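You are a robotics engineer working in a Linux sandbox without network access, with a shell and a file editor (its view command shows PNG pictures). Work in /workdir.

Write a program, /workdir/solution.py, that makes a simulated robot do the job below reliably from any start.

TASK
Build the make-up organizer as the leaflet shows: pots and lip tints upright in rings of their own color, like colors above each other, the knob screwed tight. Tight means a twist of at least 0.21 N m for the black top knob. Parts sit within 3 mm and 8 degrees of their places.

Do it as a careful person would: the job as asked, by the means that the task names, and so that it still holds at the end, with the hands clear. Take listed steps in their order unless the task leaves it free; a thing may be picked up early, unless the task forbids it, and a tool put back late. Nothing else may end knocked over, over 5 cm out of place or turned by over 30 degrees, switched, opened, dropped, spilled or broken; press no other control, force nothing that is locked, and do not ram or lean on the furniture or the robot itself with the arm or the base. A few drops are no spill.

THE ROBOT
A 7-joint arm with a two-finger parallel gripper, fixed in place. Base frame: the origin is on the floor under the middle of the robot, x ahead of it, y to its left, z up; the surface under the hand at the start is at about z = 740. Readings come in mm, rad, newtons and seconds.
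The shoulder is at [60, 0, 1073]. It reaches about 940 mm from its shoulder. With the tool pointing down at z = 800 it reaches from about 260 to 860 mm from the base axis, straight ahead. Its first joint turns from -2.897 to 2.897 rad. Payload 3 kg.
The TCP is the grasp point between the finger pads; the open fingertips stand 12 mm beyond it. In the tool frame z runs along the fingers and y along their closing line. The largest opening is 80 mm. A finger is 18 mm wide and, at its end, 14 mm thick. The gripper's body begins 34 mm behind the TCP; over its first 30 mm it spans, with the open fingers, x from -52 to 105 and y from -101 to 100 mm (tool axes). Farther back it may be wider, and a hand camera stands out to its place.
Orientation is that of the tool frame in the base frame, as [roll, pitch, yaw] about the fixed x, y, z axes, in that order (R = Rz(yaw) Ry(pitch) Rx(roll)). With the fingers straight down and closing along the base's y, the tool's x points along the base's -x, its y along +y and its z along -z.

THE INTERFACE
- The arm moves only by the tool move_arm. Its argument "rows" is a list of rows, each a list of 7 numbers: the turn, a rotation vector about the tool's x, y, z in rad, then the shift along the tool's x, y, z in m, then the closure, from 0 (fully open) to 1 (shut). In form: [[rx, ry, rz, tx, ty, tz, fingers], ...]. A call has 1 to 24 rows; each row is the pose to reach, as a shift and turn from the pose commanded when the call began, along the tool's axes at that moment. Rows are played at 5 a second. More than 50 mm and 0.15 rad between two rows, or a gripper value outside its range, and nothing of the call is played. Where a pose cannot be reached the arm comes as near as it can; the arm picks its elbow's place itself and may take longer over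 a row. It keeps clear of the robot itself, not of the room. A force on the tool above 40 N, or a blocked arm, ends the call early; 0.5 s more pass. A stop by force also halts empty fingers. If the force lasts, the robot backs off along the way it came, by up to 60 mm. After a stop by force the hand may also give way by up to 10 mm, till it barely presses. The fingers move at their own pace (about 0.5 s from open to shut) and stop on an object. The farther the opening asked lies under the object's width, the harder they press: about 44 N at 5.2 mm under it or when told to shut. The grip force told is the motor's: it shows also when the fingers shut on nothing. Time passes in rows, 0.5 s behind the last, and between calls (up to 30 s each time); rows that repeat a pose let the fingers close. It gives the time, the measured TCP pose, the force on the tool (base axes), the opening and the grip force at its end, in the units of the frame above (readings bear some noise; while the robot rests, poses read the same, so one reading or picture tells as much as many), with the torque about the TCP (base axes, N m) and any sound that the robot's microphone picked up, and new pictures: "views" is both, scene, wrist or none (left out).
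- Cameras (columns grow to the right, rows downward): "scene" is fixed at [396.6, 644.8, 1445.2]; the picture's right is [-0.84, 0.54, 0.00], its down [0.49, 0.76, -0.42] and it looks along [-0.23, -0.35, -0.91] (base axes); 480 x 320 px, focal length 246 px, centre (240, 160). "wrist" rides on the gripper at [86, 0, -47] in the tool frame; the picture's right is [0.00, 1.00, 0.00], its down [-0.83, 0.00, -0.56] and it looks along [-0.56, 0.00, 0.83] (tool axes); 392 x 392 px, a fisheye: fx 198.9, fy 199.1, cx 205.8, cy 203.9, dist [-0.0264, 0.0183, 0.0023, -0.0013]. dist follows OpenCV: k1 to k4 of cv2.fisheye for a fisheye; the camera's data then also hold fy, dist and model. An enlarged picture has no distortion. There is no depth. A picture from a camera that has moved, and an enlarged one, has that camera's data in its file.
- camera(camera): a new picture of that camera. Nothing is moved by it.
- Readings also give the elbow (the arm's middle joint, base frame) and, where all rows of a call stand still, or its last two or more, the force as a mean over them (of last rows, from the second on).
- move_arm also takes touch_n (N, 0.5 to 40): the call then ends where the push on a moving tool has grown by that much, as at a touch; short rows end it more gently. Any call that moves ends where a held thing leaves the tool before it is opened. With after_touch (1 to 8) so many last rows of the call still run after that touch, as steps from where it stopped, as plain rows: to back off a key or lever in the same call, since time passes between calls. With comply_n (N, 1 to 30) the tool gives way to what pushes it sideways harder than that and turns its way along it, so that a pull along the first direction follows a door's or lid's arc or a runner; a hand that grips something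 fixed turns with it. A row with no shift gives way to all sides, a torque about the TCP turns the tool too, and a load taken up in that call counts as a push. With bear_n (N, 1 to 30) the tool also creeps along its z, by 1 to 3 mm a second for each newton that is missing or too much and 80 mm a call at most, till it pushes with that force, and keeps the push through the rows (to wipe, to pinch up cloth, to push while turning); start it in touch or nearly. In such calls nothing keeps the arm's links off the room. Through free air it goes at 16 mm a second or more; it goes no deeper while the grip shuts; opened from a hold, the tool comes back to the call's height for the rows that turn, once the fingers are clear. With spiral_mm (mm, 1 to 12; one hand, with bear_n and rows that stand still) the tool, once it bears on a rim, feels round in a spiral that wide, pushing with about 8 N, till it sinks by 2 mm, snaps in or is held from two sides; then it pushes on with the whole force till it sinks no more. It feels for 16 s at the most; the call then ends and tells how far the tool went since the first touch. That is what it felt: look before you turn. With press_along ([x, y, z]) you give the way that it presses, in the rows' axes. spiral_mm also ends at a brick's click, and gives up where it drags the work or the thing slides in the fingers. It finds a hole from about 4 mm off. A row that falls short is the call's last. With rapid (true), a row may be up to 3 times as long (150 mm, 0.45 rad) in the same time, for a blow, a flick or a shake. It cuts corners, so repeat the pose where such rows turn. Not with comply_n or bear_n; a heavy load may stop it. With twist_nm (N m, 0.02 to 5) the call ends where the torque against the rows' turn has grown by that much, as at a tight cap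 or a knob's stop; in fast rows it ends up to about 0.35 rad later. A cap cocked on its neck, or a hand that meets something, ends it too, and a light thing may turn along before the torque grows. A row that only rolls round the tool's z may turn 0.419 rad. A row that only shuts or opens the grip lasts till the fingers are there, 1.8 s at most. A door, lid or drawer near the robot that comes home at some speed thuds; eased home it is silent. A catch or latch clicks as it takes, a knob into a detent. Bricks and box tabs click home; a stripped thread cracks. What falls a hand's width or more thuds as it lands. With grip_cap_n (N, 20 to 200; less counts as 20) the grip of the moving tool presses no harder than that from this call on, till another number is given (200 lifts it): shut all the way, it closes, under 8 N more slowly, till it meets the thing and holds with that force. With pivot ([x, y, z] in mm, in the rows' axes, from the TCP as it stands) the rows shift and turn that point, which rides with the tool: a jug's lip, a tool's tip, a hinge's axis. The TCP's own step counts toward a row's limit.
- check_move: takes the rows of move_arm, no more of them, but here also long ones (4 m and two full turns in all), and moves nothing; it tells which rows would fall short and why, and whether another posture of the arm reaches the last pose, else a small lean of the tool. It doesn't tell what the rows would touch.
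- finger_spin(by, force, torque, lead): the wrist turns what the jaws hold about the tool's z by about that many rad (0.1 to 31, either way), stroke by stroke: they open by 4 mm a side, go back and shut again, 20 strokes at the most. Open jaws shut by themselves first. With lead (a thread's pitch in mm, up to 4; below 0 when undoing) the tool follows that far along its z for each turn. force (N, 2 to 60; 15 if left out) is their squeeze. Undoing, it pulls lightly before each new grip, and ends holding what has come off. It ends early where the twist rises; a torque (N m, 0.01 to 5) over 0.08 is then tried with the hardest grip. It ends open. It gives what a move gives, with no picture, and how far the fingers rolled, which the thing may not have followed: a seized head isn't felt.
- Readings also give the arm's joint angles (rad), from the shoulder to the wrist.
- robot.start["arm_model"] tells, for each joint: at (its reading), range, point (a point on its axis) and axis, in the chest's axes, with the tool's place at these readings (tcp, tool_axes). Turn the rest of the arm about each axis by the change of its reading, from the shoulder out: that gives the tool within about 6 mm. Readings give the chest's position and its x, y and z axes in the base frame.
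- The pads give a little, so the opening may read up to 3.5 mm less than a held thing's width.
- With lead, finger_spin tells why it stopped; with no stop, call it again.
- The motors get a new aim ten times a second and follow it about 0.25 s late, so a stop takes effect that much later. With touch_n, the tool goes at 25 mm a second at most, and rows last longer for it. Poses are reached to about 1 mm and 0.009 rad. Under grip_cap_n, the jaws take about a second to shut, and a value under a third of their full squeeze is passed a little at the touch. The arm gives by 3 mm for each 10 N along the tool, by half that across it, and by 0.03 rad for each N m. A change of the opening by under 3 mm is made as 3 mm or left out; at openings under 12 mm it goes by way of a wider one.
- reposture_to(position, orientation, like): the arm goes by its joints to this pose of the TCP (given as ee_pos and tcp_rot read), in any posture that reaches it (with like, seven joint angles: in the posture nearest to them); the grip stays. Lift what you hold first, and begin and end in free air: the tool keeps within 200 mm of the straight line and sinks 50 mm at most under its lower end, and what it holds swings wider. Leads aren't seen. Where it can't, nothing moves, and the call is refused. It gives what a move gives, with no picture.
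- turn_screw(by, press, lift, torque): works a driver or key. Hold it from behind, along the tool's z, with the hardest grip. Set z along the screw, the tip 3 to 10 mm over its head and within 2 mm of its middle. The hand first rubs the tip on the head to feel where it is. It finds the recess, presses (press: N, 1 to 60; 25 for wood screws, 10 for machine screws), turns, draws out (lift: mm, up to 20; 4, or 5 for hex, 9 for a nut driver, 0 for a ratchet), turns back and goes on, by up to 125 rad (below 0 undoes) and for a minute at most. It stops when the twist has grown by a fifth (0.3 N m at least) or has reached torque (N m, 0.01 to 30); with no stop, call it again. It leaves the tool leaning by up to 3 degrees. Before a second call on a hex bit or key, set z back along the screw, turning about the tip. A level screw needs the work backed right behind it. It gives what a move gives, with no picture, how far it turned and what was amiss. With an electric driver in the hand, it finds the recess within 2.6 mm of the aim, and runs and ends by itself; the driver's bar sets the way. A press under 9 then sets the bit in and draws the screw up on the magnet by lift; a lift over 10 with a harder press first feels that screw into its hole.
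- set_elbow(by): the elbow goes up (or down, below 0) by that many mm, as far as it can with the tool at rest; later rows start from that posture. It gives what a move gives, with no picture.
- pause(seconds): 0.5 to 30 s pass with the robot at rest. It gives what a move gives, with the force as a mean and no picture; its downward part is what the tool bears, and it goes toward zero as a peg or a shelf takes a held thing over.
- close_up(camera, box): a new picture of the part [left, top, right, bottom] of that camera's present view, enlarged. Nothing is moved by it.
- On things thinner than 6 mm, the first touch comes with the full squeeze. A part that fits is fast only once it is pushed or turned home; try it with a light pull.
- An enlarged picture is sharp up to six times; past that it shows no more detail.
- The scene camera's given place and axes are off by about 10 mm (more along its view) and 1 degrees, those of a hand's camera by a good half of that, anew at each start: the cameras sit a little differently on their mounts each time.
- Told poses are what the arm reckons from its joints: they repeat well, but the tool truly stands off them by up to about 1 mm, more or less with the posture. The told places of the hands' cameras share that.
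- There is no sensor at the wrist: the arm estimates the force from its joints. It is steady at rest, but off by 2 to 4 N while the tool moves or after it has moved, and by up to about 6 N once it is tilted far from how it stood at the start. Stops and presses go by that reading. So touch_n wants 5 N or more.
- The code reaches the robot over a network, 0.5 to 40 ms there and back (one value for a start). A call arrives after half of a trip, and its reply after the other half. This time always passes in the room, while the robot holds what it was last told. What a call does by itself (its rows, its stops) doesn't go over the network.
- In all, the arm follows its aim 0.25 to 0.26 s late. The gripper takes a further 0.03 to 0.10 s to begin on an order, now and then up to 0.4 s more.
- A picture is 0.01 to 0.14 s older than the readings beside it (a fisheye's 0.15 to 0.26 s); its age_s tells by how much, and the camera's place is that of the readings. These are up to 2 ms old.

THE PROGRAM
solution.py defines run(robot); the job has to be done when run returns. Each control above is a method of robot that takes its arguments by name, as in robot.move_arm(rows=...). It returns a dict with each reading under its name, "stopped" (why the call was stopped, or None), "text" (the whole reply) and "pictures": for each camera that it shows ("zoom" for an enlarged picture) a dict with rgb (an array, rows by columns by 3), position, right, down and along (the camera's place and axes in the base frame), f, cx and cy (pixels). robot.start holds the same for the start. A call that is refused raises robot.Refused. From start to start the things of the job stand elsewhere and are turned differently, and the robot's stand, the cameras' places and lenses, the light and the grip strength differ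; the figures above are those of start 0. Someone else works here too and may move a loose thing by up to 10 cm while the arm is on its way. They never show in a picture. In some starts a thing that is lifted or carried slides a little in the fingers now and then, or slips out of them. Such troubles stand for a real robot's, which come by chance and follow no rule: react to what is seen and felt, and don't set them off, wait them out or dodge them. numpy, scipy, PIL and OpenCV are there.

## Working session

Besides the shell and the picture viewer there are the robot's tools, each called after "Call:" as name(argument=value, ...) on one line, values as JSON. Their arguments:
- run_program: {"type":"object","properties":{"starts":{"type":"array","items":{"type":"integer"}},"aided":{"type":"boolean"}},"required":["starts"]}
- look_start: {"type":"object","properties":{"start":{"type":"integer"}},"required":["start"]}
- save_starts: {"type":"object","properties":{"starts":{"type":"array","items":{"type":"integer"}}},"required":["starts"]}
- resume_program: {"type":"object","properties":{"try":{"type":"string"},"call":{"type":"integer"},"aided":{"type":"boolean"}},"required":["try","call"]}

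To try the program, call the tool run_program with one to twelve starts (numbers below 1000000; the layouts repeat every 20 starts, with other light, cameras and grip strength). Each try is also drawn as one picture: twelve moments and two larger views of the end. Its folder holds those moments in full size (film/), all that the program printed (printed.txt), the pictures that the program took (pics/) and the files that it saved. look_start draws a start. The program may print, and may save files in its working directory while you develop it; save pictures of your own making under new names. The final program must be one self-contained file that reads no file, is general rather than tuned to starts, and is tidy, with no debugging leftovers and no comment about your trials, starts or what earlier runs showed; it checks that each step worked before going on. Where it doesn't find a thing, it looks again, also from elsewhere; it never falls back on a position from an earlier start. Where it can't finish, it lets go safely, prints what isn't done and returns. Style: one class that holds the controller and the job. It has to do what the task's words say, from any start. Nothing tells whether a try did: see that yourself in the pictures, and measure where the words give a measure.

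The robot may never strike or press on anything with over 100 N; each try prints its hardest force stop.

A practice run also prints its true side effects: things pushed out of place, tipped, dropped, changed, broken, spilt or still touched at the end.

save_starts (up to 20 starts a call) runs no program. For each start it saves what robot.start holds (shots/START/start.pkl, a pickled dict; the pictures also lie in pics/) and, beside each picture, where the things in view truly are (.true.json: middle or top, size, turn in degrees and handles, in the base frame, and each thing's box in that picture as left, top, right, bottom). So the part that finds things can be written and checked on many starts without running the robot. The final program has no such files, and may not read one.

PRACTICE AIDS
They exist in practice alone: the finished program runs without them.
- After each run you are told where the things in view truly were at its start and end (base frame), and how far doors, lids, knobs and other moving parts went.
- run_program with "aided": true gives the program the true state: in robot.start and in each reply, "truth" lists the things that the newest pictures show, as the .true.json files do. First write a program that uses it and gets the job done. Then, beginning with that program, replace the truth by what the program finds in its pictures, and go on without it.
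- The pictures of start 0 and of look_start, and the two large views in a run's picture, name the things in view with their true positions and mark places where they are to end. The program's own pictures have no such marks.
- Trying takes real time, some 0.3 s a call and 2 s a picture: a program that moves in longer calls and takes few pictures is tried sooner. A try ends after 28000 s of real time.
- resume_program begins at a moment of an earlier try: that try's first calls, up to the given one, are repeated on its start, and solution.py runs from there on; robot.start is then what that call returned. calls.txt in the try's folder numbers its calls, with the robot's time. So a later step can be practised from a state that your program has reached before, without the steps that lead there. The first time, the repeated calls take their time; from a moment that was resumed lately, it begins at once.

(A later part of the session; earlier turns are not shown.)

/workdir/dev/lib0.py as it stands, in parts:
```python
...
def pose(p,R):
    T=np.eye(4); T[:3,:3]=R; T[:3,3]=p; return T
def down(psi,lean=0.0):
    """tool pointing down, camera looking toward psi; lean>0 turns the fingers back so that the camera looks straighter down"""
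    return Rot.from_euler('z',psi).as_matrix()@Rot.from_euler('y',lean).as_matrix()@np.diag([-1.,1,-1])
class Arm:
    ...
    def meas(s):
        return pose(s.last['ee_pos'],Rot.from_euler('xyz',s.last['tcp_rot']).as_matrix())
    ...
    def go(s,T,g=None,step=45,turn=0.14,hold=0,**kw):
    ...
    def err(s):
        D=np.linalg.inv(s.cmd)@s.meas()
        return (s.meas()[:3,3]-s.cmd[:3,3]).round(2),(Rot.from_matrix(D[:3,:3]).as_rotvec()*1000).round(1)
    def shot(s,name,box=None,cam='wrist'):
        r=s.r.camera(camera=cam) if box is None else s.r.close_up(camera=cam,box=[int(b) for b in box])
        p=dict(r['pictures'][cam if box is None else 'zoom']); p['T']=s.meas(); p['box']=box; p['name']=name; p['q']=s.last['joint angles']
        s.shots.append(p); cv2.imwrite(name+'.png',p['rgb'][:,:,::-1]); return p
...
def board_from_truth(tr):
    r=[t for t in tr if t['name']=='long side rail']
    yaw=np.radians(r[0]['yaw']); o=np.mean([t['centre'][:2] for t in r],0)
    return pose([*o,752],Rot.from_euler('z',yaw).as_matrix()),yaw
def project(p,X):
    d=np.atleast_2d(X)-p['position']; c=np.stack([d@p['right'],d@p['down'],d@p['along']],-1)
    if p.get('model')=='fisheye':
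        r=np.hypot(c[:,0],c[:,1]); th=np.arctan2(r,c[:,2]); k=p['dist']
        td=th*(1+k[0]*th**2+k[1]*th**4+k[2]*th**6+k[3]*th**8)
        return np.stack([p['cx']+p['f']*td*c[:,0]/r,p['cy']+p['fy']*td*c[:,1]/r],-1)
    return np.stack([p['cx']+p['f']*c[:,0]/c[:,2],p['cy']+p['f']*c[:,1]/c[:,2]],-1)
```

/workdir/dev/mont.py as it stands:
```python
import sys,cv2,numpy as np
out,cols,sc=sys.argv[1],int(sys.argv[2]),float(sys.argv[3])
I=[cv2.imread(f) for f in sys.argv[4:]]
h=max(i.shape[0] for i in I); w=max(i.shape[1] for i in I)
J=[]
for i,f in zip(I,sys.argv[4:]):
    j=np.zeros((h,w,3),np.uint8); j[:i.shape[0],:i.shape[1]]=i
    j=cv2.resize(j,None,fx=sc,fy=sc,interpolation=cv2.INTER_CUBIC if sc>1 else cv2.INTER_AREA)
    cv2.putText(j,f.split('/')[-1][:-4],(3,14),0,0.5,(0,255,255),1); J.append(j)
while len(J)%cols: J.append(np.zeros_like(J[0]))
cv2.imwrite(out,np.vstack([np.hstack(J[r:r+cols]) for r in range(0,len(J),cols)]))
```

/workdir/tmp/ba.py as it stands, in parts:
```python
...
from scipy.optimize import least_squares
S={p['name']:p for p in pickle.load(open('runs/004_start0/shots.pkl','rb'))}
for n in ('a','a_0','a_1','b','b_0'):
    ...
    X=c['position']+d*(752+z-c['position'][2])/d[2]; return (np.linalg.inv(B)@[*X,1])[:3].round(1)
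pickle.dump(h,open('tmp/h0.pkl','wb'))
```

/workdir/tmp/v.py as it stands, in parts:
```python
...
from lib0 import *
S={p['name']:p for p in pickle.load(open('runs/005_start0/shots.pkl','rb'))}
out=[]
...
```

View /workdir/tmp/a.png

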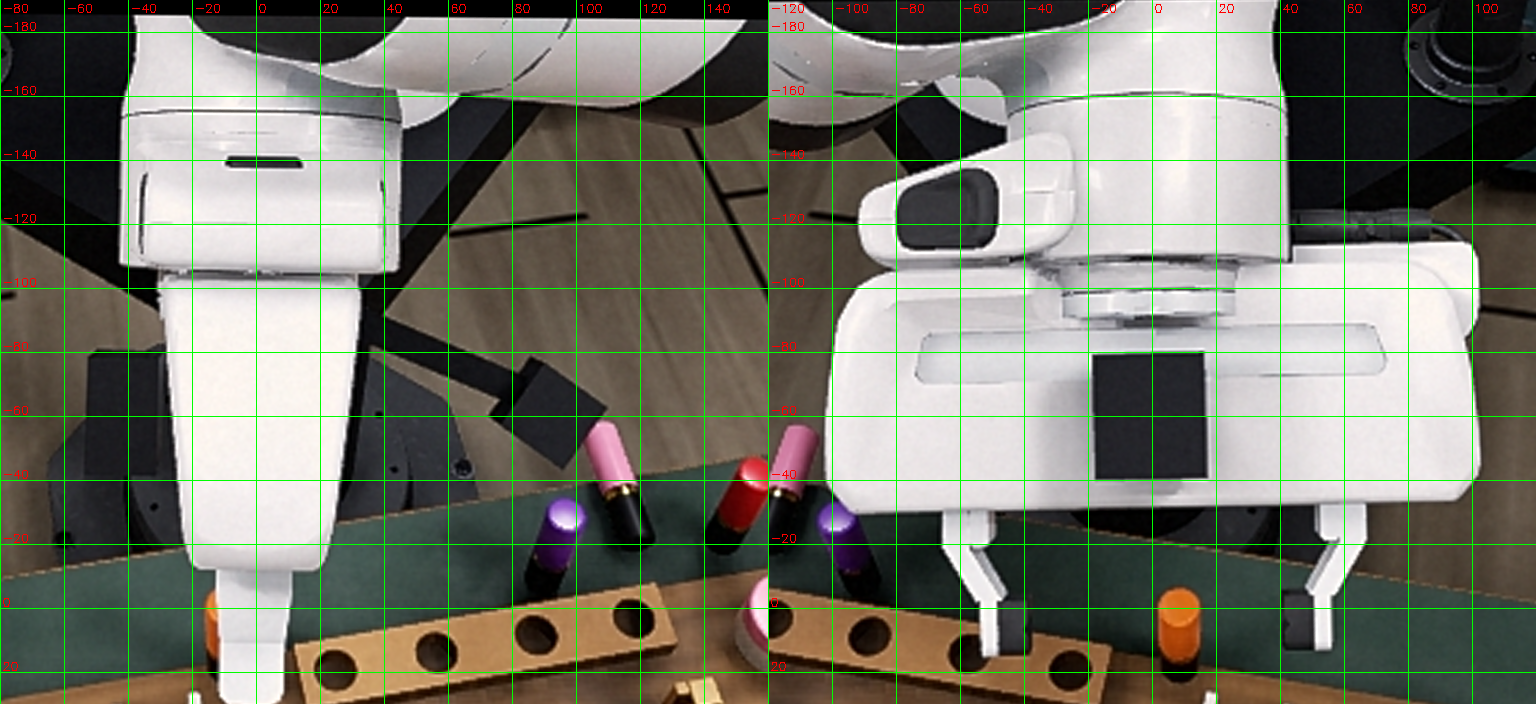

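```bash
cd /workdir; cat > dev/fit0.py <<'E'
import sys; sys.path.insert(0,'/workdir/dev')
from lib0 import *
from scipy.optimize import least_squares
from scipy.ndimage import map_coordinates
def twist(x): return pose(x[:3],Rot.from_rotvec(x[3:6]).as_matrix())
def apply(T,P): return P@T[:3,:3].T+T[:3,3]
class V:
    def __init__(s,p):
        s.p=p; R=Rot.from_matrix(np.stack([p['right'],p['down'],p['along']],1)).as_matrix(); s.told=pose(p['position'],R)
        s.lab=cv2.GaussianBlur(cv2.cvtColor(p['rgb'].astype(np.float32)/255,cv2.COLOR_RGB2Lab),(0,0),0.7)
    def proj(s,X,C):
        c=(X-C[:3,3])@C[:3,:3]; p=s.p
        return np.stack([p['cx']+p['f']*c[:,0]/c[:,2],p['cy']+p['f']*c[:,1]/c[:,2]],-1)
def hidden(P,eye,boxes):
    d=eye-P; d=np.where(abs(d)<1e-9,1e-9,d); b=np.array(boxes)
    t0=(b[None,:,0]+0.15-P[:,None])/d[:,None]; t1=(b[None,:,1]-0.15-P[:,None])/d[:,None]
    a=np.minimum(t0,t1).max(2); z=np.maximum(t0,t1).min(2)
    return ((z>np.maximum(a,0))&(a<1)).any(1)
def search(v,u,n,rng):
    s=np.arange(-rng-1,rng+1.01,0.5); t=np.stack([-n[:,1],n[:,0]],1)
    prof=0
    for o in (-1,0,1):
        g=(u[:,None]+n[:,None]*s[None,:,None]+o*t[:,None]).astype(np.float32)
        prof=prof+cv2.remap(v.lab,g[...,0]-OFF,g[...,1]-OFF,cv2.INTER_LINEAR,borderMode=cv2.BORDER_REPLICATE)/3
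    gr=np.linalg.norm(prof[:,2:]-prof[:,:-2],axis=2); s=s[1:-1]
    pk=(gr[:,1:-1]>=gr[:,:-2])&(gr[:,1:-1]>gr[:,2:])
    sc=pk*gr[:,1:-1]*np.exp(-0.5*(s[1:-1]/rng*1.3)**2); k=sc.argmax(1)+1; i=np.arange(len(u))
    a,b,c=gr[i,k-1],gr[i,k],gr[i,k+1]
    off=s[k]+0.5*0.5*(a-c)/np.minimum(a-2*b+c,-1e-6)
    return off,b*(sc.max(1)>0)
OFF=0.5
E
cat > tmp/fitbase.py <<'E'
import sys; sys.path.insert(0,'/workdir/dev')
from fit0 import *
S=[V(p) for p in pickle.load(open('runs/005_start0/shots.pkl','rb')) if p['box'] is not None and p['name'][0]!='h']
D=dict(A=90,t=10,p0=78,p1=90,pz=46,c0=73,so=87.3,si=80.7,ci=76.7,co=91,cz=42,b0=3.3,b1=13.4,bz=66,te=7,tz=87,k0=62,k1=72,kw0=3.3,kw1=7.3,kz=23,rc=42.5,ro=25.3,ri=21.5,rz=14)
D.update(so=85.3,si=78.7,ci=74.7,co=89.3,p0=78,p1=90)
keys=list(D)
def model(d):
    boxes=[];P=[];Tn=[];tag=[]
    def seg(a,b,n,tg):
        a=np.array(a,float);b=np.array(b,float)
        for f in (np.arange(n)+.5)/n*0.7+0.15: P.append(a+(b-a)*f);Tn.append((b-a)/np.linalg.norm(b-a));tag.append(tg)
    def box(x0,x1,y0,y1,z0,z1,n,tg,skip=''):
        boxes.append([[min(x0,x1),min(y0,y1),z0],[max(x0,x1),max(y0,y1),z1]])
        if 'a' not in skip: seg((x0,y0,z1),(x1,y0,z1),n,tg+'y0')
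        if 'b' not in skip: seg((x0,y1,z1),(x1,y1,z1),n,tg+'y1')
        if 'c' not in skip: seg((x0,y0,z1),(x0,y1,z1),n,tg+'x0')
        if 'd' not in skip: seg((x1,y0,z1),(x1,y1,z1),n,tg+'x1')
    g=type('o',(),d)
    box(-g.A,g.A,-g.A,g.A,0,g.t,30,'plate'); box(-g.te,g.te,-g.te,g.te,g.t,g.tz,6,'ten')
    boxes.append([[-4,-4,0],[4,4,113]])
    for sx in(1,-1):
        for sy in(1,-1):
            box(sx*g.p0,sx*g.p1,sy*g.p0,sy*g.p1,g.t,g.pz,5,'post')
            box(sx*g.b0,sx*g.b1,sy*g.b0,sy*g.b1,g.t,g.bz,5,'blk')
            box(sx*g.k0,sx*g.k1,sy*g.kw0,sy*g.kw1,g.t,g.kz,3,'clip'); box(sy*g.kw0,sy*g.kw1,sx*g.k0,sx*g.k1,g.t,g.kz,3,'clip')
            box(sx*g.c0,sx*g.p0,sy*g.so,sy*g.co,g.t,g.cz,2,'och','d'); box(sy*g.so,sy*g.co,sx*g.c0,sx*g.p0,g.t,g.cz,2,'och','b')
            box(sx*g.c0,sx*g.p0,sy*g.ci,sy*g.si,g.t,g.cz,2,'ich','acd'); box(sy*g.ci,sy*g.si,sx*g.c0,sx*g.p0,g.t,g.cz,2,'ich','abc')
            for r,tg in((g.ro,'ro'),(g.ri,'ri')):
                for a in np.arange(48)*2*np.pi/48+.03:
                    P.append([sx*g.rc+r*np.cos(a),sy*g.rc+r*np.sin(a),g.rz]);Tn.append([-np.sin(a),np.cos(a),0]);tag.append(tg)
    return np.array(P),np.array(Tn),boxes,np.array(tag)
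B0=pose([334,613.5,752],Rot.from_euler('z',np.pi/4).as_matrix())@pose([-65.7,-198.4,0],np.eye(3))
h=pickle.load(open('tmp/h0.pkl','rb')); Rc=np.array([[0,1,0],[-.83,0,-.56],[-.56,0,.83]])
names=sorted({v.p['name'][0] for v in S})
x=np.r_[Rc@h[:3],Rc@h[3:],np.zeros(6),[D[k] for k in keys],np.zeros(6*len(names))]
nk=12+len(keys)
def cams(x): return [np.linalg.inv(B0@twist(x[6:12]))@v.told@twist(x[:6])@twist(x[nk+6*names.index(v.p['name'][0]):][:6]) for v in S]
x0=x.copy()
for it,mm in enumerate([3,2,2,1.5,1.2,1,0.8,0.7]):
    P,Tn,boxes,tag=model(dict(zip(keys,x[12:nk]))); obs=[]
    for v,C in zip(S,cams(x)):
        u=v.proj(P,C); t=v.proj(P+Tn*.1,C)-u; t/=np.linalg.norm(t,axis=1)[:,None]; n=np.stack([-t[:,1],t[:,0]],1)
        ok=(u>8).all(1)&(u<384).all(1)&~hidden(P,C[:3,3],boxes)
        if v.p['f']<700: ok&=np.isin(tag,['ro','ri'])|np.char.startswith(tag,'plate')
        i=np.nonzero(ok)[0]; o,st=search(v,u[i],n[i],max(2,mm*v.p['f']/250)); k=st>3
        obs.append((i[k],n[i[k]],(u[i[k]]*n[i[k]]).sum(1)+o[k]))
    def res(x):
        P=model(dict(zip(keys,x[12:nk])))[0]
        r=[(v.proj(P[i],C)*n).sum(1)-m for v,C,(i,n,m) in zip(S,cams(x),obs)]
        return np.concatenate(r+[(x[nk:]/np.tile([.3,.3,.3,.001,.001,.001],len(names)))*1.0,(x[12:nk]-x0[12:nk])/5,[x[8]*100*0+ (x[12+keys.index('t')]-10)*100]])
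    r=least_squares(res,x,loss='cauchy',f_scale=0.7,x_scale='jac',max_nfev=6); x=r.x
    print(it,np.median(abs(r.fun)).round(3),x[:12].round(4))
print({k:round(float(v),2) for k,v in zip(keys,x[12:nk])})
print(np.c_[x[nk:].reshape(-1,6)[:,:3],x[nk:].reshape(-1,6)[:,3:]*1000].round(2))
P,Tn,boxes,tag=model(dict(zip(keys,x[12:nk])))
pickle.dump((x,[ (v.p,C) for v,C in zip(S,cams(x))],B0@twist(x[6:12])),open('tmp/fit0.pkl','wb'))
ims=[]
for v,C in zip(S,cams(x)):
    if v.p['name'] in('a_1','b_2','b_3','c_2','d_1','a_2'):
        im=cv2.resize(v.p['rgb'][:,:,::-1],None,fx=1.3,fy=1.3,interpolation=cv2.INTER_CUBIC); ok=~hidden(P,C[:3,3],boxes)
        for u in v.proj(P[ok],C): cv2.circle(im,(int((u[0]*1.3-.5)*16),int((u[1]*1.3-.5)*16)),16,(255,0,0),-1,cv2.LINE_AA,4)
        ims.append(im)
cv2.imwrite('tmp/a.png',np.vstack([np.hstack(ims[:3]),np.hstack(ims[3:])]))
E
time python3 tmp/fitbase.py
```

```text
0 1.164 [ 7.3652e+00 -3.6060e-01  1.4482e+00  3.1000e-03 -9.5000e-03  4.0000e-03
  4.4000e-02 -3.4000e-02  3.2920e-01 -3.9000e-03  2.2000e-03 -4.6000e-03]
1 1.026 [ 7.3652e+00 -3.6060e-01  1.4482e+00  3.1000e-03 -9.5000e-03  4.0000e-03
  4.4000e-02 -3.4000e-02  3.2920e-01 -3.9000e-03  2.2000e-03 -4.6000e-03]
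2 1.026 [ 7.3652e+00 -3.6060e-01  1.4482e+00  3.1000e-03 -9.5000e-03  4.0000e-03
  4.4000e-02 -3.4000e-02  3.2920e-01 -3.9000e-03  2.2000e-03 -4.6000e-03]
3 0.919 [ 7.3652e+00 -3.6060e-01  1.4482e+00  3.1000e-03 -9.5000e-03  4.0000e-03
  4.4000e-02 -3.4000e-02  3.2920e-01 -3.9000e-03  2.2000e-03 -4.6000e-03]
4 0.86 [ 7.3652e+00 -3.6060e-01  1.4482e+00  3.1000e-03 -9.5000e-03  4.0000e-03
  4.4000e-02 -3.4000e-02  3.2920e-01 -3.9000e-03  2.2000e-03 -4.6000e-03]
5 0.826 [ 7.3652e+00 -3.6060e-01  1.4482e+00  3.1000e-03 -9.5000e-03  4.0000e-03
  4.4000e-02 -3.4000e-02  3.2920e-01 -3.9000e-03  2.2000e-03 -4.6000e-03]
6 0.784 [ 7.3652e+00 -3.6060e-01  1.4482e+00  3.1000e-03 -9.5000e-03  4.0000e-03
  4.4000e-02 -3.4000e-02  3.2920e-01 -3.9000e-03  2.2000e-03 -4.6000e-03]
7 0.755 [ 7.3652e+00 -3.6060e-01  1.4482e+00  3.1000e-03 -9.5000e-03  4.0000e-03
  4.4000e-02 -3.4000e-02  3.2920e-01 -3.9000e-03  2.2000e-03 -4.6000e-03]
{'A': 91.08, 't': 10.05, 'p0': 77.25, 'p1': 89.71, 'pz': 44.92, 'c0': 71.61, 'so': 85.3, 'si': 92.74, 'ci': 74.7, 'co': 89.54, 'cz': 43.18, 'b0': 3.27, 'b1': 13.48, 'bz': 65.35, 'te': 6.9, 'tz': 86.65, 'k0': 213.97, 'k1': 71.99, 'kw0': 104.0, 'kw1': 6.2, 'kz': 22.48, 'rc': 42.52, 'ro': 24.9, 'ri': 22.11, 'rz': 13.42}
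[[-0.35  0.04 -0.05  0.01 -0.42 -0.74]
 [ 0.16 -0.02  0.37  0.58  2.1  -0.76]
 [-0.09 -0.09 -0.77  0.31 -0.2   0.38]
 [ 0.49  0.34  0.68 -1.39  1.66 -0.56]
 [-0.15 -0.14  0.23  0.93 -0.33 -0.1 ]
 [-0.12 -0.18 -1.04  1.2  -0.44 -0.23]
 [ 0.02 -0.51 -0.57  1.72  0.27  0.06]
 [ 0.   -0.25 -0.32  0.5  -0.16 -0.03]
 [ 0.12  0.48 -1.16 -1.11  1.69  3.27]
 [-0.35 -0.53 -0.86  1.27 -0.87  0.21]]
real	0m14.629s
user	0m16.703s
sys	0m0.414s
```

View /workdir/tmp/a.png

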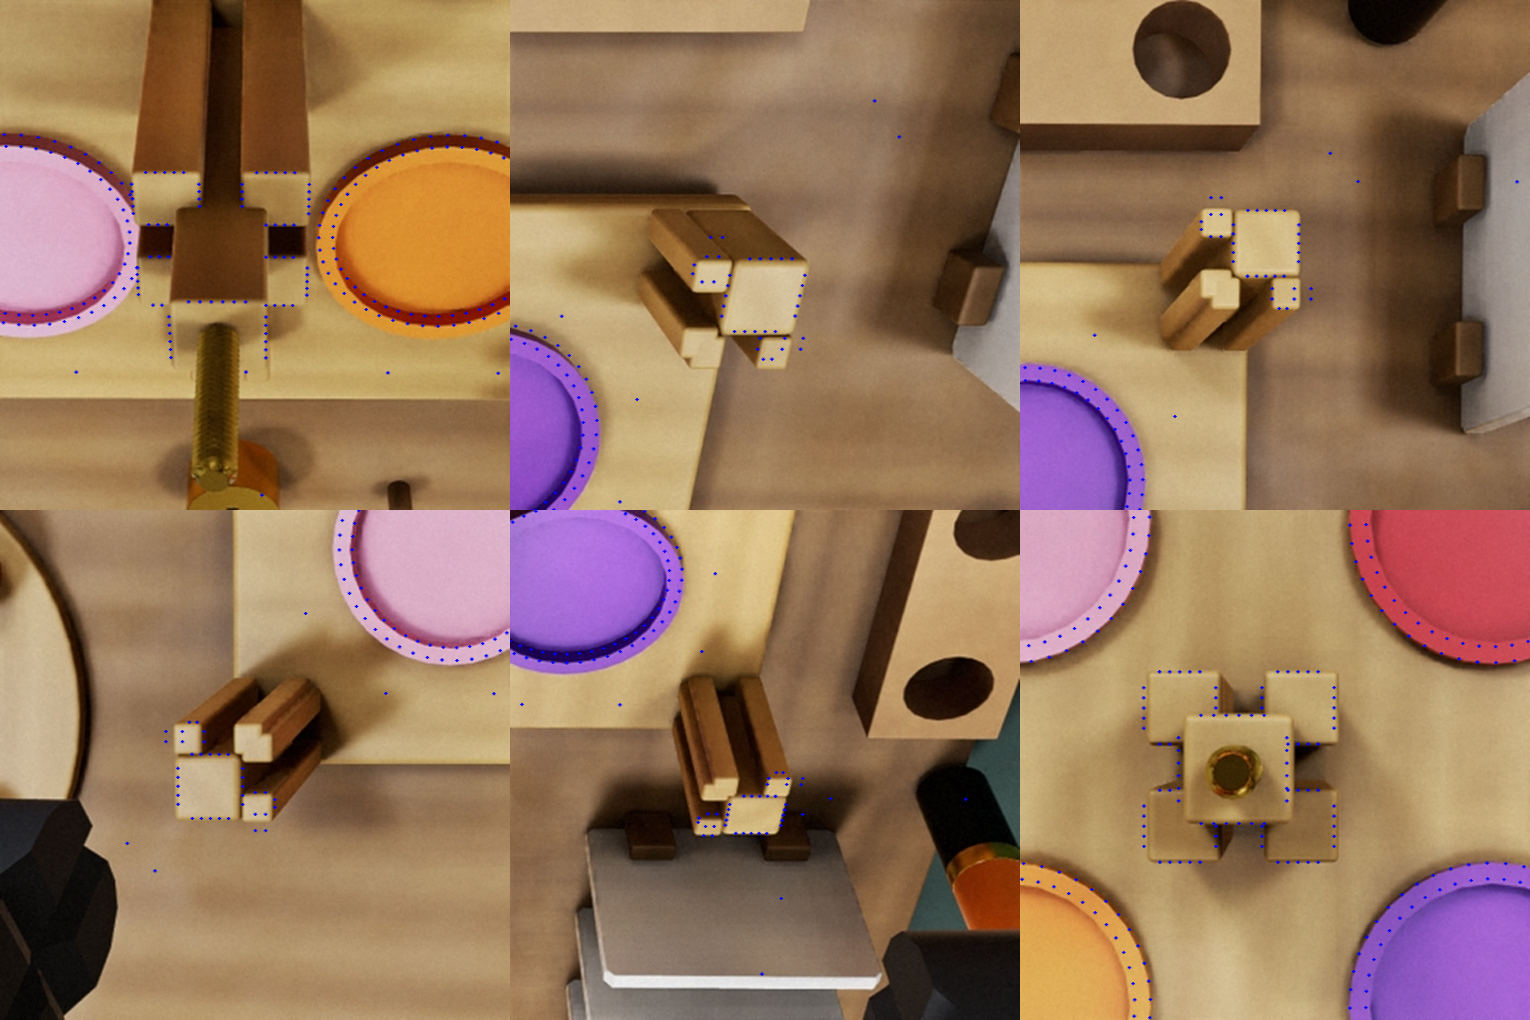

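```bash
cd /workdir; cat >> dev/fit0.py <<'E'
def gn(res,x,ndata,scale,iters=3,eps=1e-4):
    for _ in range(iters):
        r=res(x); J=np.stack([(res(x+eps*e)-r)/eps for e in np.eye(len(x))],1)
        w=np.ones(len(r)); w[:ndata]=1/(1+(r[:ndata]/scale)**2)
        x=x-np.linalg.solve(J.T@(J*w[:,None])+1e-6*np.eye(len(x)),J.T@(w*r))
    return x,res(x)
E
python3 - <<'E'
s=open('tmp/fitbase.py').read()
s=s.replace("D.update(so=85.3,si=78.7,ci=74.7,co=89.3,p0=78,p1=90)","D.update(so=84.8,si=78.2,ci=73.5,co=89.7,p0=77.2,p1=89.7,c0=71.8,A=90,pz=45,cz=43,kz=22.5,kw0=3.3,kw1=7.3,k0=62,ri=21.8,rz=14)")
s=s.replace("r=least_squares(res,x,loss='cauchy',f_scale=0.7,x_scale='jac',max_nfev=6); x=r.x","x,rr=gn(res,x,sum(len(o[0]) for o in obs),max(.5,mm*.7),2)")
s=s.replace("print(it,np.median(abs(r.fun)).round(3),x[:12].round(4))","print(it,np.median(abs(rr)).round(3),x[:3].round(2),(x[3:6]*1000).round(1),x[6:9].round(2),(x[9:12]*1000).round(1))")
s=s.replace("x0[12:nk])/5","x0[12:nk])/1").replace("[3,2,2,1.5,1.2,1,0.8,0.7]","[2,2,1.5,1.2,1,1,0.8,0.7,.7]")
open('tmp/fitbase.py','w').write(s)
E
time python3 tmp/fitbase.py
```

```text
0 0.838 [5.76 0.11 0.47] [ 2.6 -3.4 -2.6] [0.11 0.03 3.4 ] [-2.4  1.   6.3]
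1 0.617 [ 5.1  -0.03  0.25] [ 2.2 -0.9 -6.5] [ 0.18 -0.06  4.17] [-3.7  0.7  6.8]
2 0.481 [ 4.98 -0.04 -0.36] [ 1.8 -0.4 -6.7] [ 0.21 -0.1   4.45] [-3.9  0.7  5.5]
3 0.425 [ 4.97 -0.03 -0.46] [ 1.8 -0.3 -6.4] [ 0.22 -0.12  4.51] [-4.   0.7  4.9]
4 0.407 [ 4.96 -0.03 -0.61] [ 1.8 -0.3 -6.2] [ 0.22 -0.13  4.53] [-4.   0.8  4.6]
5 0.399 [ 4.96 -0.02 -0.68] [ 1.8 -0.3 -6.2] [ 0.22 -0.14  4.54] [-4.1  0.8  4.6]
6 0.377 [ 4.97 -0.04 -0.79] [ 1.8 -0.3 -6.1] [ 0.22 -0.14  4.49] [-4.1  0.9  4.5]
7 0.359 [ 4.98 -0.05 -0.91] [ 1.8 -0.3 -6.1] [ 0.21 -0.14  4.46] [-4.2  0.9  4.5]
8 0.341 [ 4.99 -0.04 -0.93] [ 1.9 -0.3 -6. ] [ 0.21 -0.15  4.42] [-4.2  0.9  4.4]
{'A': 90.54, 't': 10.0, 'p0': 77.29, 'p1': 90.21, 'pz': 42.39, 'c0': 71.28, 'so': 84.86, 'si': 78.66, 'ci': 73.5, 'co': 90.22, 'cz': 42.86, 'b0': 3.27, 'b1': 13.57, 'bz': 63.03, 'te': 7.03, 'tz': 84.19, 'k0': 64.21, 'k1': 72.69, 'kw0': 5.54, 'kw1': 5.56, 'kz': 19.88, 'rc': 43.06, 'ro': 25.36, 'ri': 21.77, 'rz': 10.32}
[[-0.35  0.08 -0.13 -1.   -0.85 -0.5 ]
 [ 0.33 -0.36  0.59  1.17  1.58 -0.26]
 [-0.13 -0.13 -0.5  -0.76 -0.69 -0.24]
 [ 0.4   0.09  0.47  0.76  1.31 -0.42]
 [-0.02 -0.11 -0.09  0.49 -0.36 -0.44]
 [-0.31  0.13  0.3   0.33 -0.84  0.29]
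 [-0.13  0.24 -0.13 -0.91 -0.7  -0.2 ]
 [ 0.14 -0.34 -0.1  -0.91 -0.41  0.39]
 [ 0.47  0.2  -0.25 -0.54  1.28  1.69]
 [-0.41  0.2  -0.16  1.37 -0.33 -0.33]]
real	0m19.653s
user	0m20.989s
sys	0m0.326s
```

View /workdir/tmp/a.png

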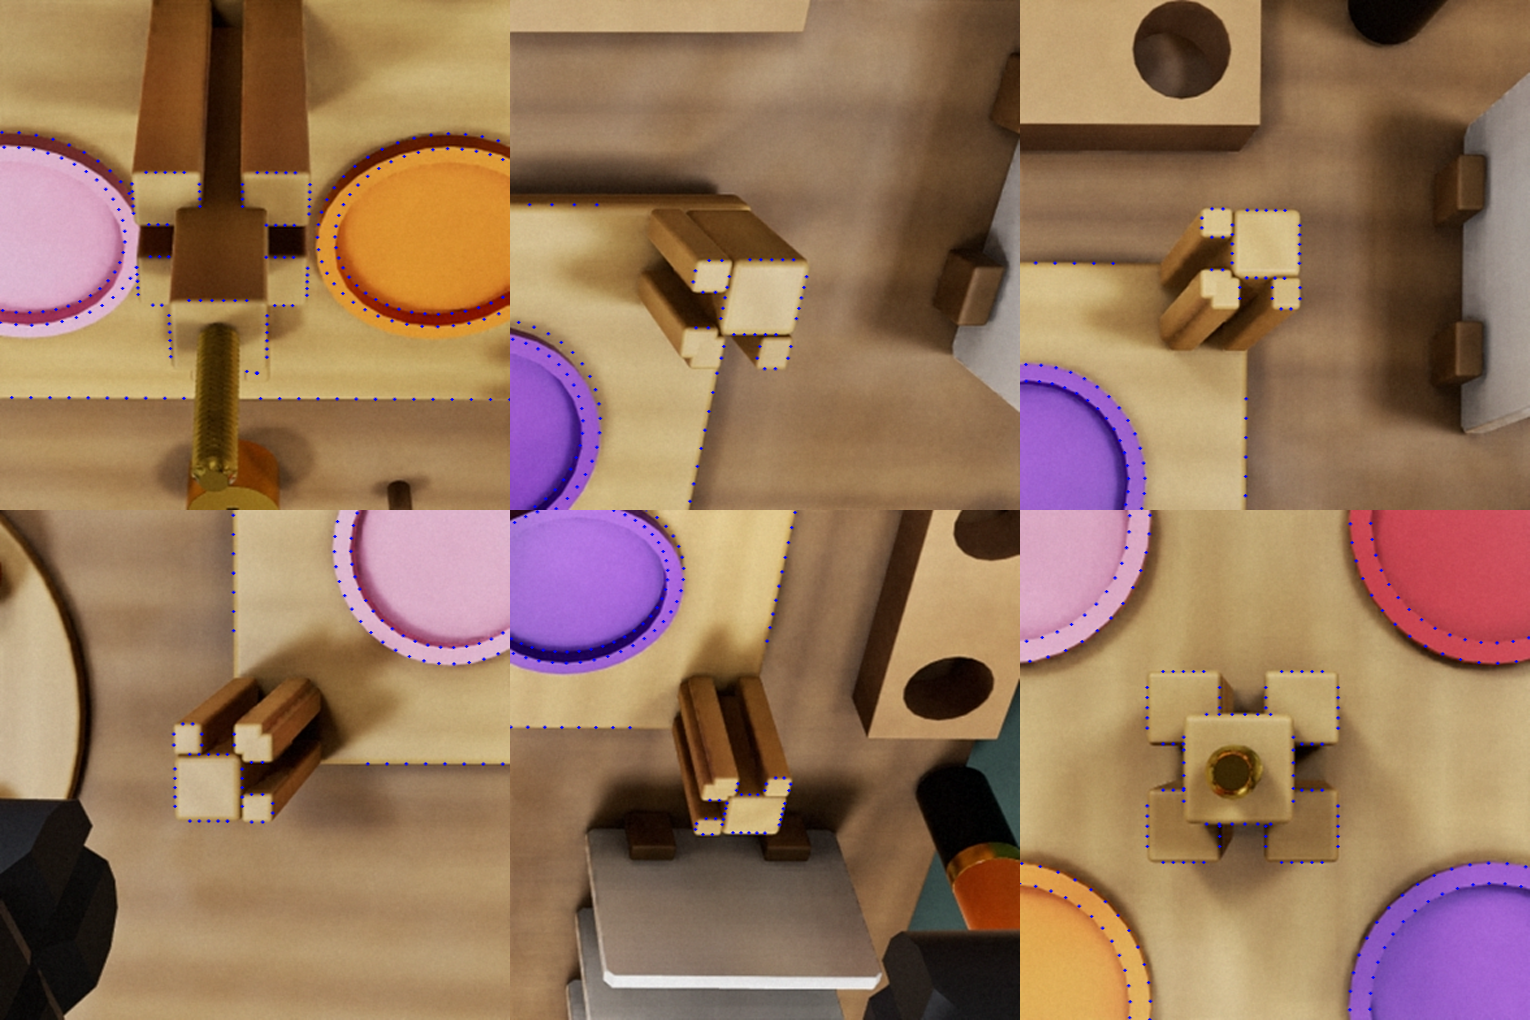

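```bash
cd /workdir; python3 - <<'E'
s=open('dev/fit0.py').read()
s=s.replace("def search(v,u,n,rng):","def search(v,u,n,rng,w=None):")
s=s.replace("gr=np.linalg.norm(prof[:,2:]-prof[:,:-2],axis=2); s=s[1:-1]","gr=np.linalg.norm(prof[:,2:]-prof[:,:-2],axis=2) if w is None else ((prof[:,:-2]-prof[:,2:])*w[:,None]).sum(2); s=s[1:-1]")
open('dev/fit0.py','w').write(s)
s=open('tmp/fitbase.py').read()
s=s.replace("boxes=[];P=[];Tn=[];tag=[]","boxes=[];P=[];Tn=[];tag=[];N=[]")
s=s.replace("def seg(a,b,n,tg):","def seg(a,b,n,tg,nn):").replace("tag.append(tg)\n    def box","tag.append(tg);N.append(nn)\n    def box")
s=s.replace("tg+'y0')","tg+'y0',(0,np.sign(y0-y1),0))").replace("tg+'y1')","tg+'y1',(0,np.sign(y1-y0),0))").replace("tg+'x0')","tg+'x0',(np.sign(x0-x1),0,0))").replace("tg+'x1')","tg+'x1',(np.sign(x1-x0),0,0))")
s=s.replace("for r,tg in((g.ro,'ro'),(g.ri,'ri')):","for r,tg,z in((g.ro,'ro',g.rz),(g.ri,'ri',g.rz),(g.ro,'rb',g.t),(g.ro,'rt',g.rz)):")
s=s.replace("g.rz]);Tn.append([-np.sin(a),np.cos(a),0]);tag.append(tg)","z]);Tn.append([-np.sin(a),np.cos(a),0]);tag.append(tg);N.append(np.array([np.cos(a),np.sin(a),0])*(-1 if tg=='ri' else 1))")
s=s.replace("return np.array(P),np.array(Tn),boxes,np.array(tag)","global NN; NN=np.array(N)\n    return np.array(P),np.array(Tn),boxes,np.array(tag)")
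s=s.replace("        if v.p['f']<700: ok&=np.isin(tag,['ro','ri'])|np.char.startswith(tag,'plate')\n","""        n*=np.sign(((v.proj(P+NN*.1,C)-u)*n).sum(1))[:,None]
        e=C[:3,3]-P; fc=(e*NN).sum(1)/e[:,2]
        ok&=~((tag=='ro')&(fc>0.02))&~((tag=='rb')&(fc<0.02))&~(np.isin(tag,['ri','rt'])&(fc<0.25))
        w=np.tile([1.,0,0],(len(P),1))
        for sx,sy,c in((-1,-1,(0,.95,-.3)),(-1,1,(0,.5,-.86)),(1,-1,(0,.45,-.9)),(1,1,(0,.75,.65))):
            w[np.isin(tag,['ro','rb'])&(P[:,0]*sx>0)&(P[:,1]*sy>0)]=c
""")
s=s.replace("max(2,mm*v.p['f']/250)); k=st>3","max(2,mm*v.p['f']/250),w[i]); k=st>2.5")
s=s.replace("[2,2,1.5,1.2,1,1,0.8,0.7,.7]","[3,2,2,1.5,1.2,1,1,1,1]").replace("pz=45,cz=43","pz=45,cz=45")
open('tmp/fitbase.py','w').write(s)
E
time python3 tmp/fitbase.py
```

```text
0 0.285 [ 5.05  0.02 -2.26] [ 2.1 -0.6 -5.1] [ 0.15 -0.09  4.54] [-4.2  1.3  3.9]
1 0.239 [ 5.01 -0.05 -2.68] [ 1.5 -0.4 -5.6] [ 0.21 -0.1   4.88] [-4.1  1.1  4. ]
2 0.243 [ 5.03 -0.05 -2.71] [ 1.5 -0.5 -5.5] [ 0.21 -0.11  4.93] [-4.2  1.1  3.9]
3 0.231 [ 5.03 -0.04 -2.63] [ 1.6 -0.5 -5.5] [ 0.21 -0.1   4.9 ] [-4.1  1.1  4. ]
4 0.229 [ 5.02 -0.02 -2.47] [ 1.7 -0.5 -5.5] [ 0.21 -0.1   4.84] [-4.2  1.1  3.9]
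5 0.221 [ 5.03 -0.02 -2.31] [ 1.8 -0.6 -5.4] [ 0.21 -0.1   4.74] [-4.1  1.1  3.8]
6 0.216 [ 5.03 -0.01 -2.28] [ 1.8 -0.6 -5.4] [ 0.21 -0.1   4.71] [-4.1  1.1  3.8]
7 0.217 [ 5.03 -0.02 -2.25] [ 1.8 -0.6 -5.4] [ 0.21 -0.1   4.69] [-4.1  1.1  3.8]
8 0.216 [ 5.03 -0.02 -2.25] [ 1.8 -0.6 -5.4] [ 0.2  -0.1   4.69] [-4.1  1.1  3.8]
{'A': 90.85, 't': 10.0, 'p0': 77.81, 'p1': 90.49, 'pz': 42.59, 'c0': 71.64, 'so': 85.26, 'si': 79.02, 'ci': 73.5, 'co': 90.6, 'cz': 42.81, 'b0': 3.33, 'b1': 13.44, 'bz': 63.0, 'te': 6.98, 'tz': 84.29, 'k0': 61.06, 'k1': 72.66, 'kw0': 3.14, 'kw1': 7.78, 'kz': 22.48, 'rc': 42.62, 'ro': 25.06, 'ri': 21.37, 'rz': 14.85}
[[-0.35  0.24 -0.01 -0.39 -0.62 -0.25]
 [ 0.36 -0.27  0.57  1.43  1.82 -0.38]
 [-0.05 -0.07 -0.42 -0.53 -0.79 -0.62]
 [ 0.51  0.19  0.41  0.81  0.78 -0.45]
 [-0.   -0.15 -0.02  0.56 -0.54 -0.54]
 [-0.34  0.    0.32 -0.45 -0.79  0.19]
 [-0.25  0.18 -0.47 -0.75 -0.87  0.13]
 [ 0.08 -0.29  0.03 -0.58 -0.07  0.55]
 [ 0.37  0.04 -0.35 -0.94  1.57  1.69]
 [-0.32  0.13 -0.05  0.85 -0.5  -0.33]]
real	0m23.289s
user	0m25.161s
sys	0m0.227s
```

```bash
cd /workdir; cat > tmp/v.py <<'E'
import sys; sys.path.insert(0,'/workdir/dev')
from fit0 import *
x,_,Site=pickle.load(open('tmp/fit0.pkl','rb'))
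S={p['name']:p for p in pickle.load(open('runs/005_start0/shots.pkl','rb'))}
S.update({'o'+p['name']:p for p in pickle.load(open('runs/004_start0/shots.pkl','rb'))})
def cam(n):
    p=dict(S[n]); C=np.linalg.inv(Site)@V(p).told@twist(x[:6]); p['position']=C[:3,3]; p['right'],p['down'],p['along']=C[:3,:3].T; return p
if __name__=='__main__':
    out=[]
    for n,z in (('b',-4.7),):
        p=cam(n); k=2.0
        Y,X=np.meshgrid(np.arange(-380,380,1/k),np.arange(-260,330,1/k))
        u=project(p,np.stack([X,Y,0*X+z],-1).reshape(-1,3)).reshape(X.shape+(2,)).astype(np.float32)-.5
        im=cv2.remap(p['rgb'][:,:,::-1],u[...,0],u[...,1],cv2.INTER_CUBIC)
        for v in range(-350,380,50):
            a=int((v+380)*k); cv2.line(im,(a,0),(a,2000),(0,255,0),1); cv2.putText(im,str(v),(a+2,12),0,.45,(255,255,255))
        for v in range(-250,330,50):
            a=int((v+260)*k); cv2.line(im,(0,a),(2000,a),(0,255,0),1); cv2.putText(im,str(v),(2,a-2),0,.45,(255,255,255))
        cv2.imwrite('tmp/a.png',im)
E
python3 tmp/v.py; cp tmp/v.py tmp/cam0.py; R=runs/005_start0; python3 dev/mont.py tmp/b.png 2 2 $R/c.png $R/i.png
```

```text
(no output)
```

View /workdir/tmp/a.png

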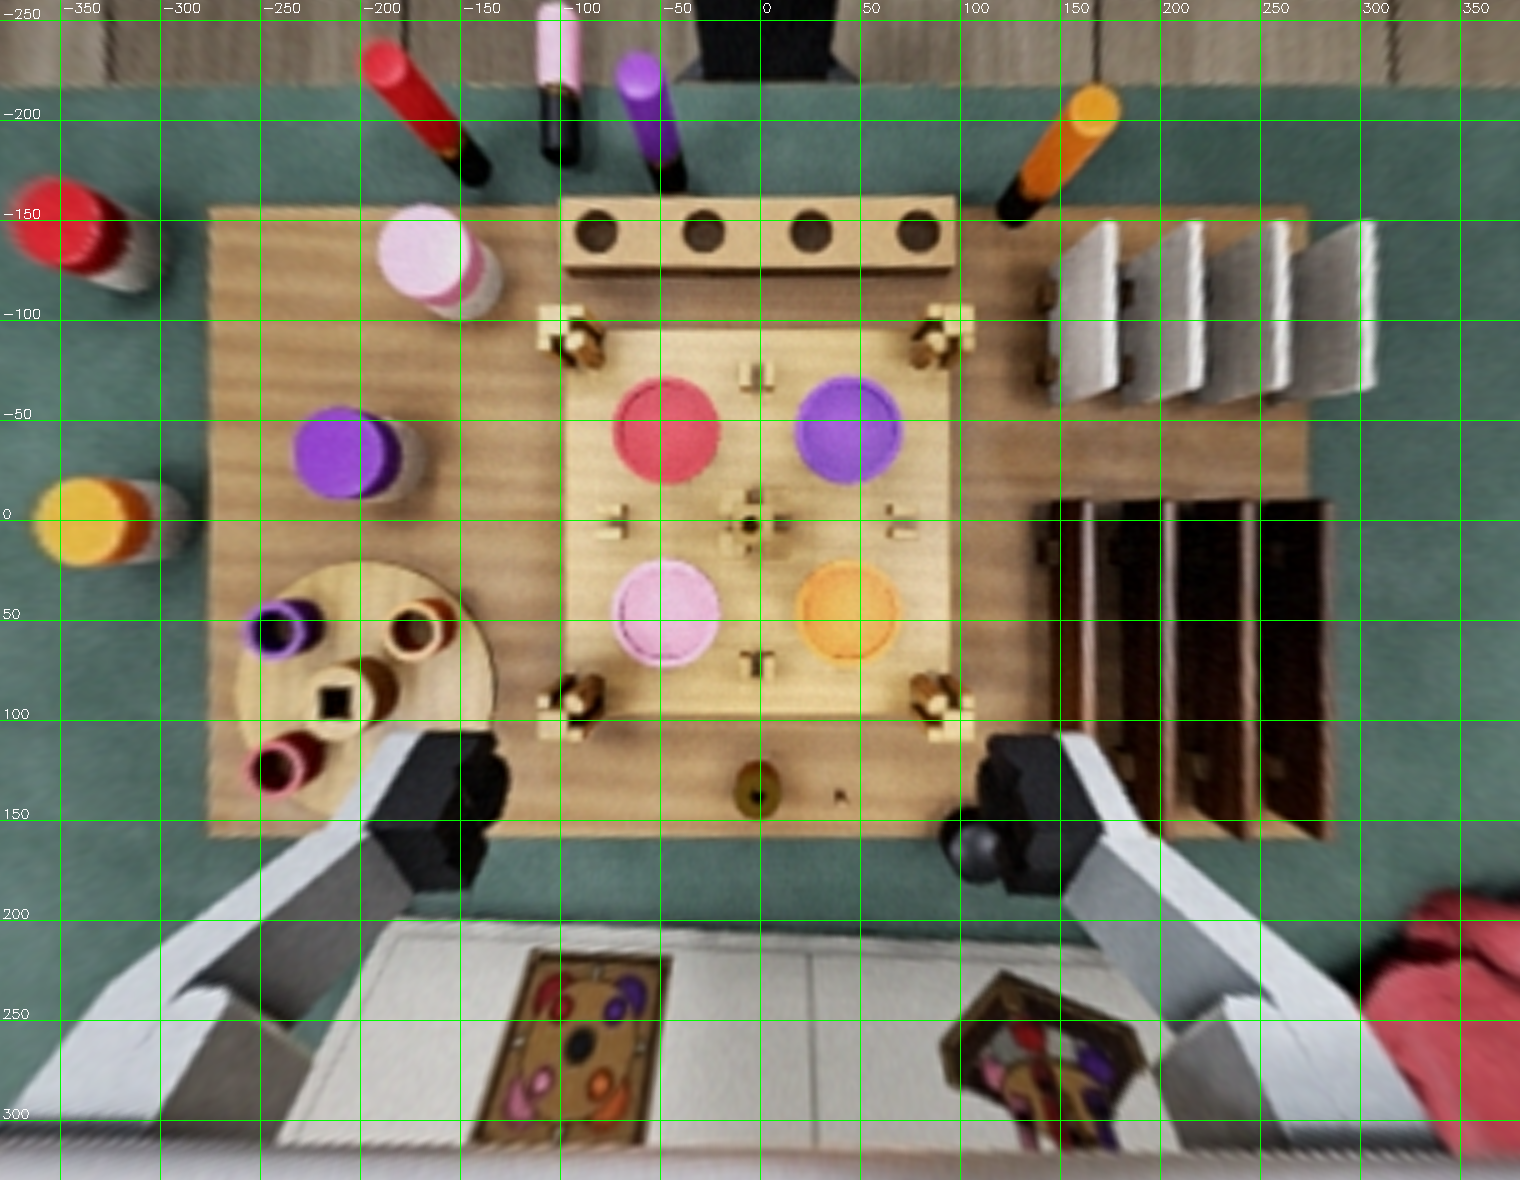

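View /workdir/tmp/b.png

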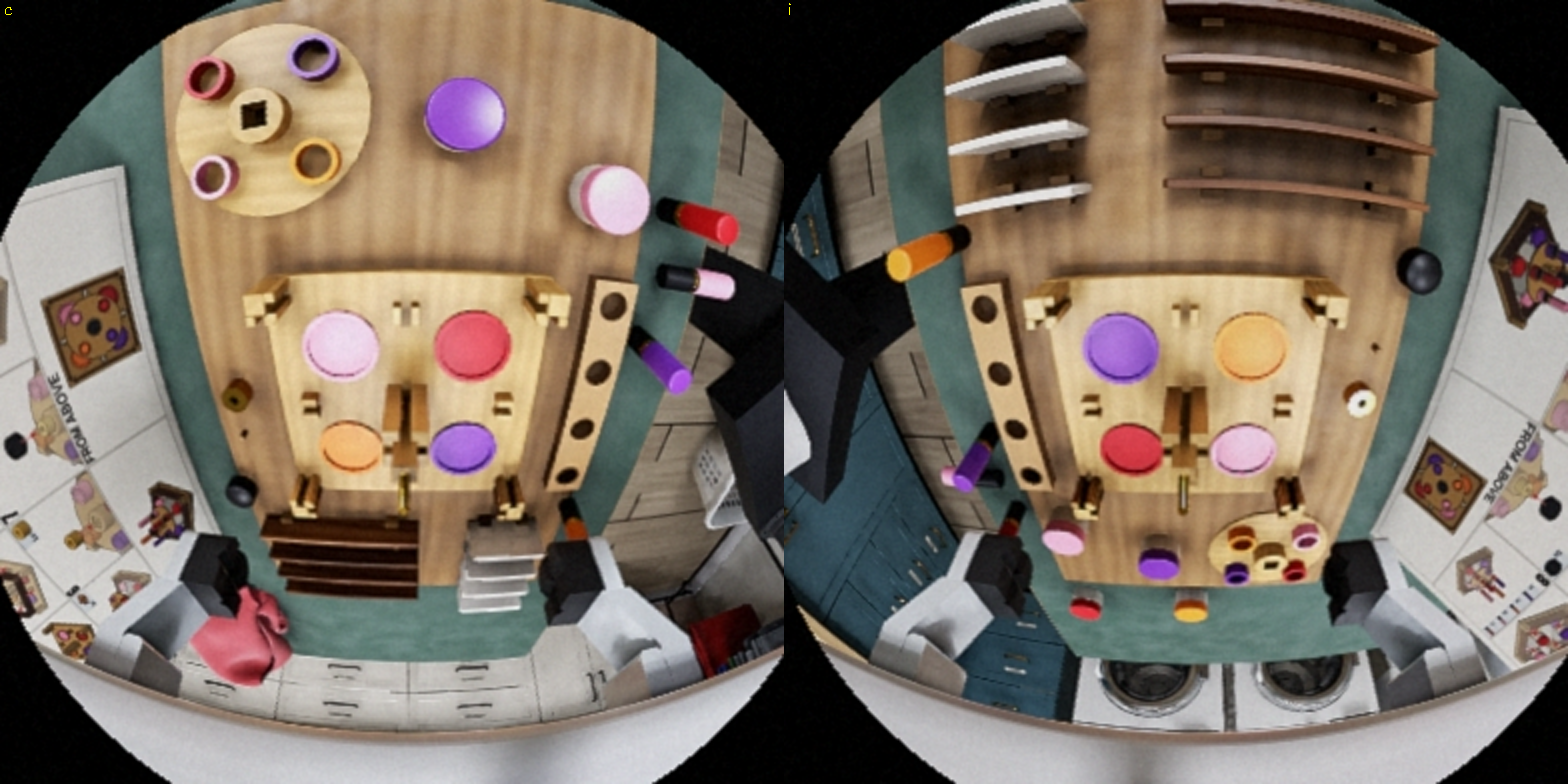

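```bash
cd /workdir; cat > dev/e3.py <<'E'
def run(robot):
    a=Arm(robot); B,yaw=board_from_truth(robot.start['truth']); B=B@pose([-65.5,-198,0],np.eye(3))
    def view(name,tgt,dist,psi,lean,zooms):
        R=down(yaw+psi,lean); X=(B@[*tgt,1])[:3]
        p=X-dist*(R@[-0.56,0,0.83])-R@[86,0,-47]
        r=a.go(pose(p,R),hold=2)
        if np.abs(a.err()[0]).max()>2: print(name,a.err(),r['joint angles']); a.cmd=a.meas()
        pic=a.shot(name)
        for i,(t,h) in enumerate(zooms):
            u=np.clip(project(pic,(B@[*t,1])[:3])[0],h,392-h)
            z=a.shot(name+'_%d'%i,[u[0]-h,u[1]-h,u[0]+h,u[1]+h])
    C=(0,0,20)
    view('a',C,290,0,0.25,[(C,75),((140,0,0),90)])
    view('b',C,290,-np.pi/2,0,[(C,75),((140,0,0),70)])
    view('c',C,290,np.pi/2,0,[(C,75),((140,0,0),70)])
    view('d',C,290,np.pi*0.9,-0.1,[(C,75)])
    view('e',(-100,-230,0),300,np.pi/2,0.2,[((-100,-230,0),110)])
    view('f',(-100,-230,0),300,0,0.3,[((-100,-230,0),110)])
    view('g',(-150,100,0),300,0,0.4,[((-150,100,0),110)])
    pickle.dump((a.shots,robot.start,B),open('shots.pkl','wb'))
E
cat dev/lib0.py dev/e3.py > solution.py
```

```text
(no output)
```

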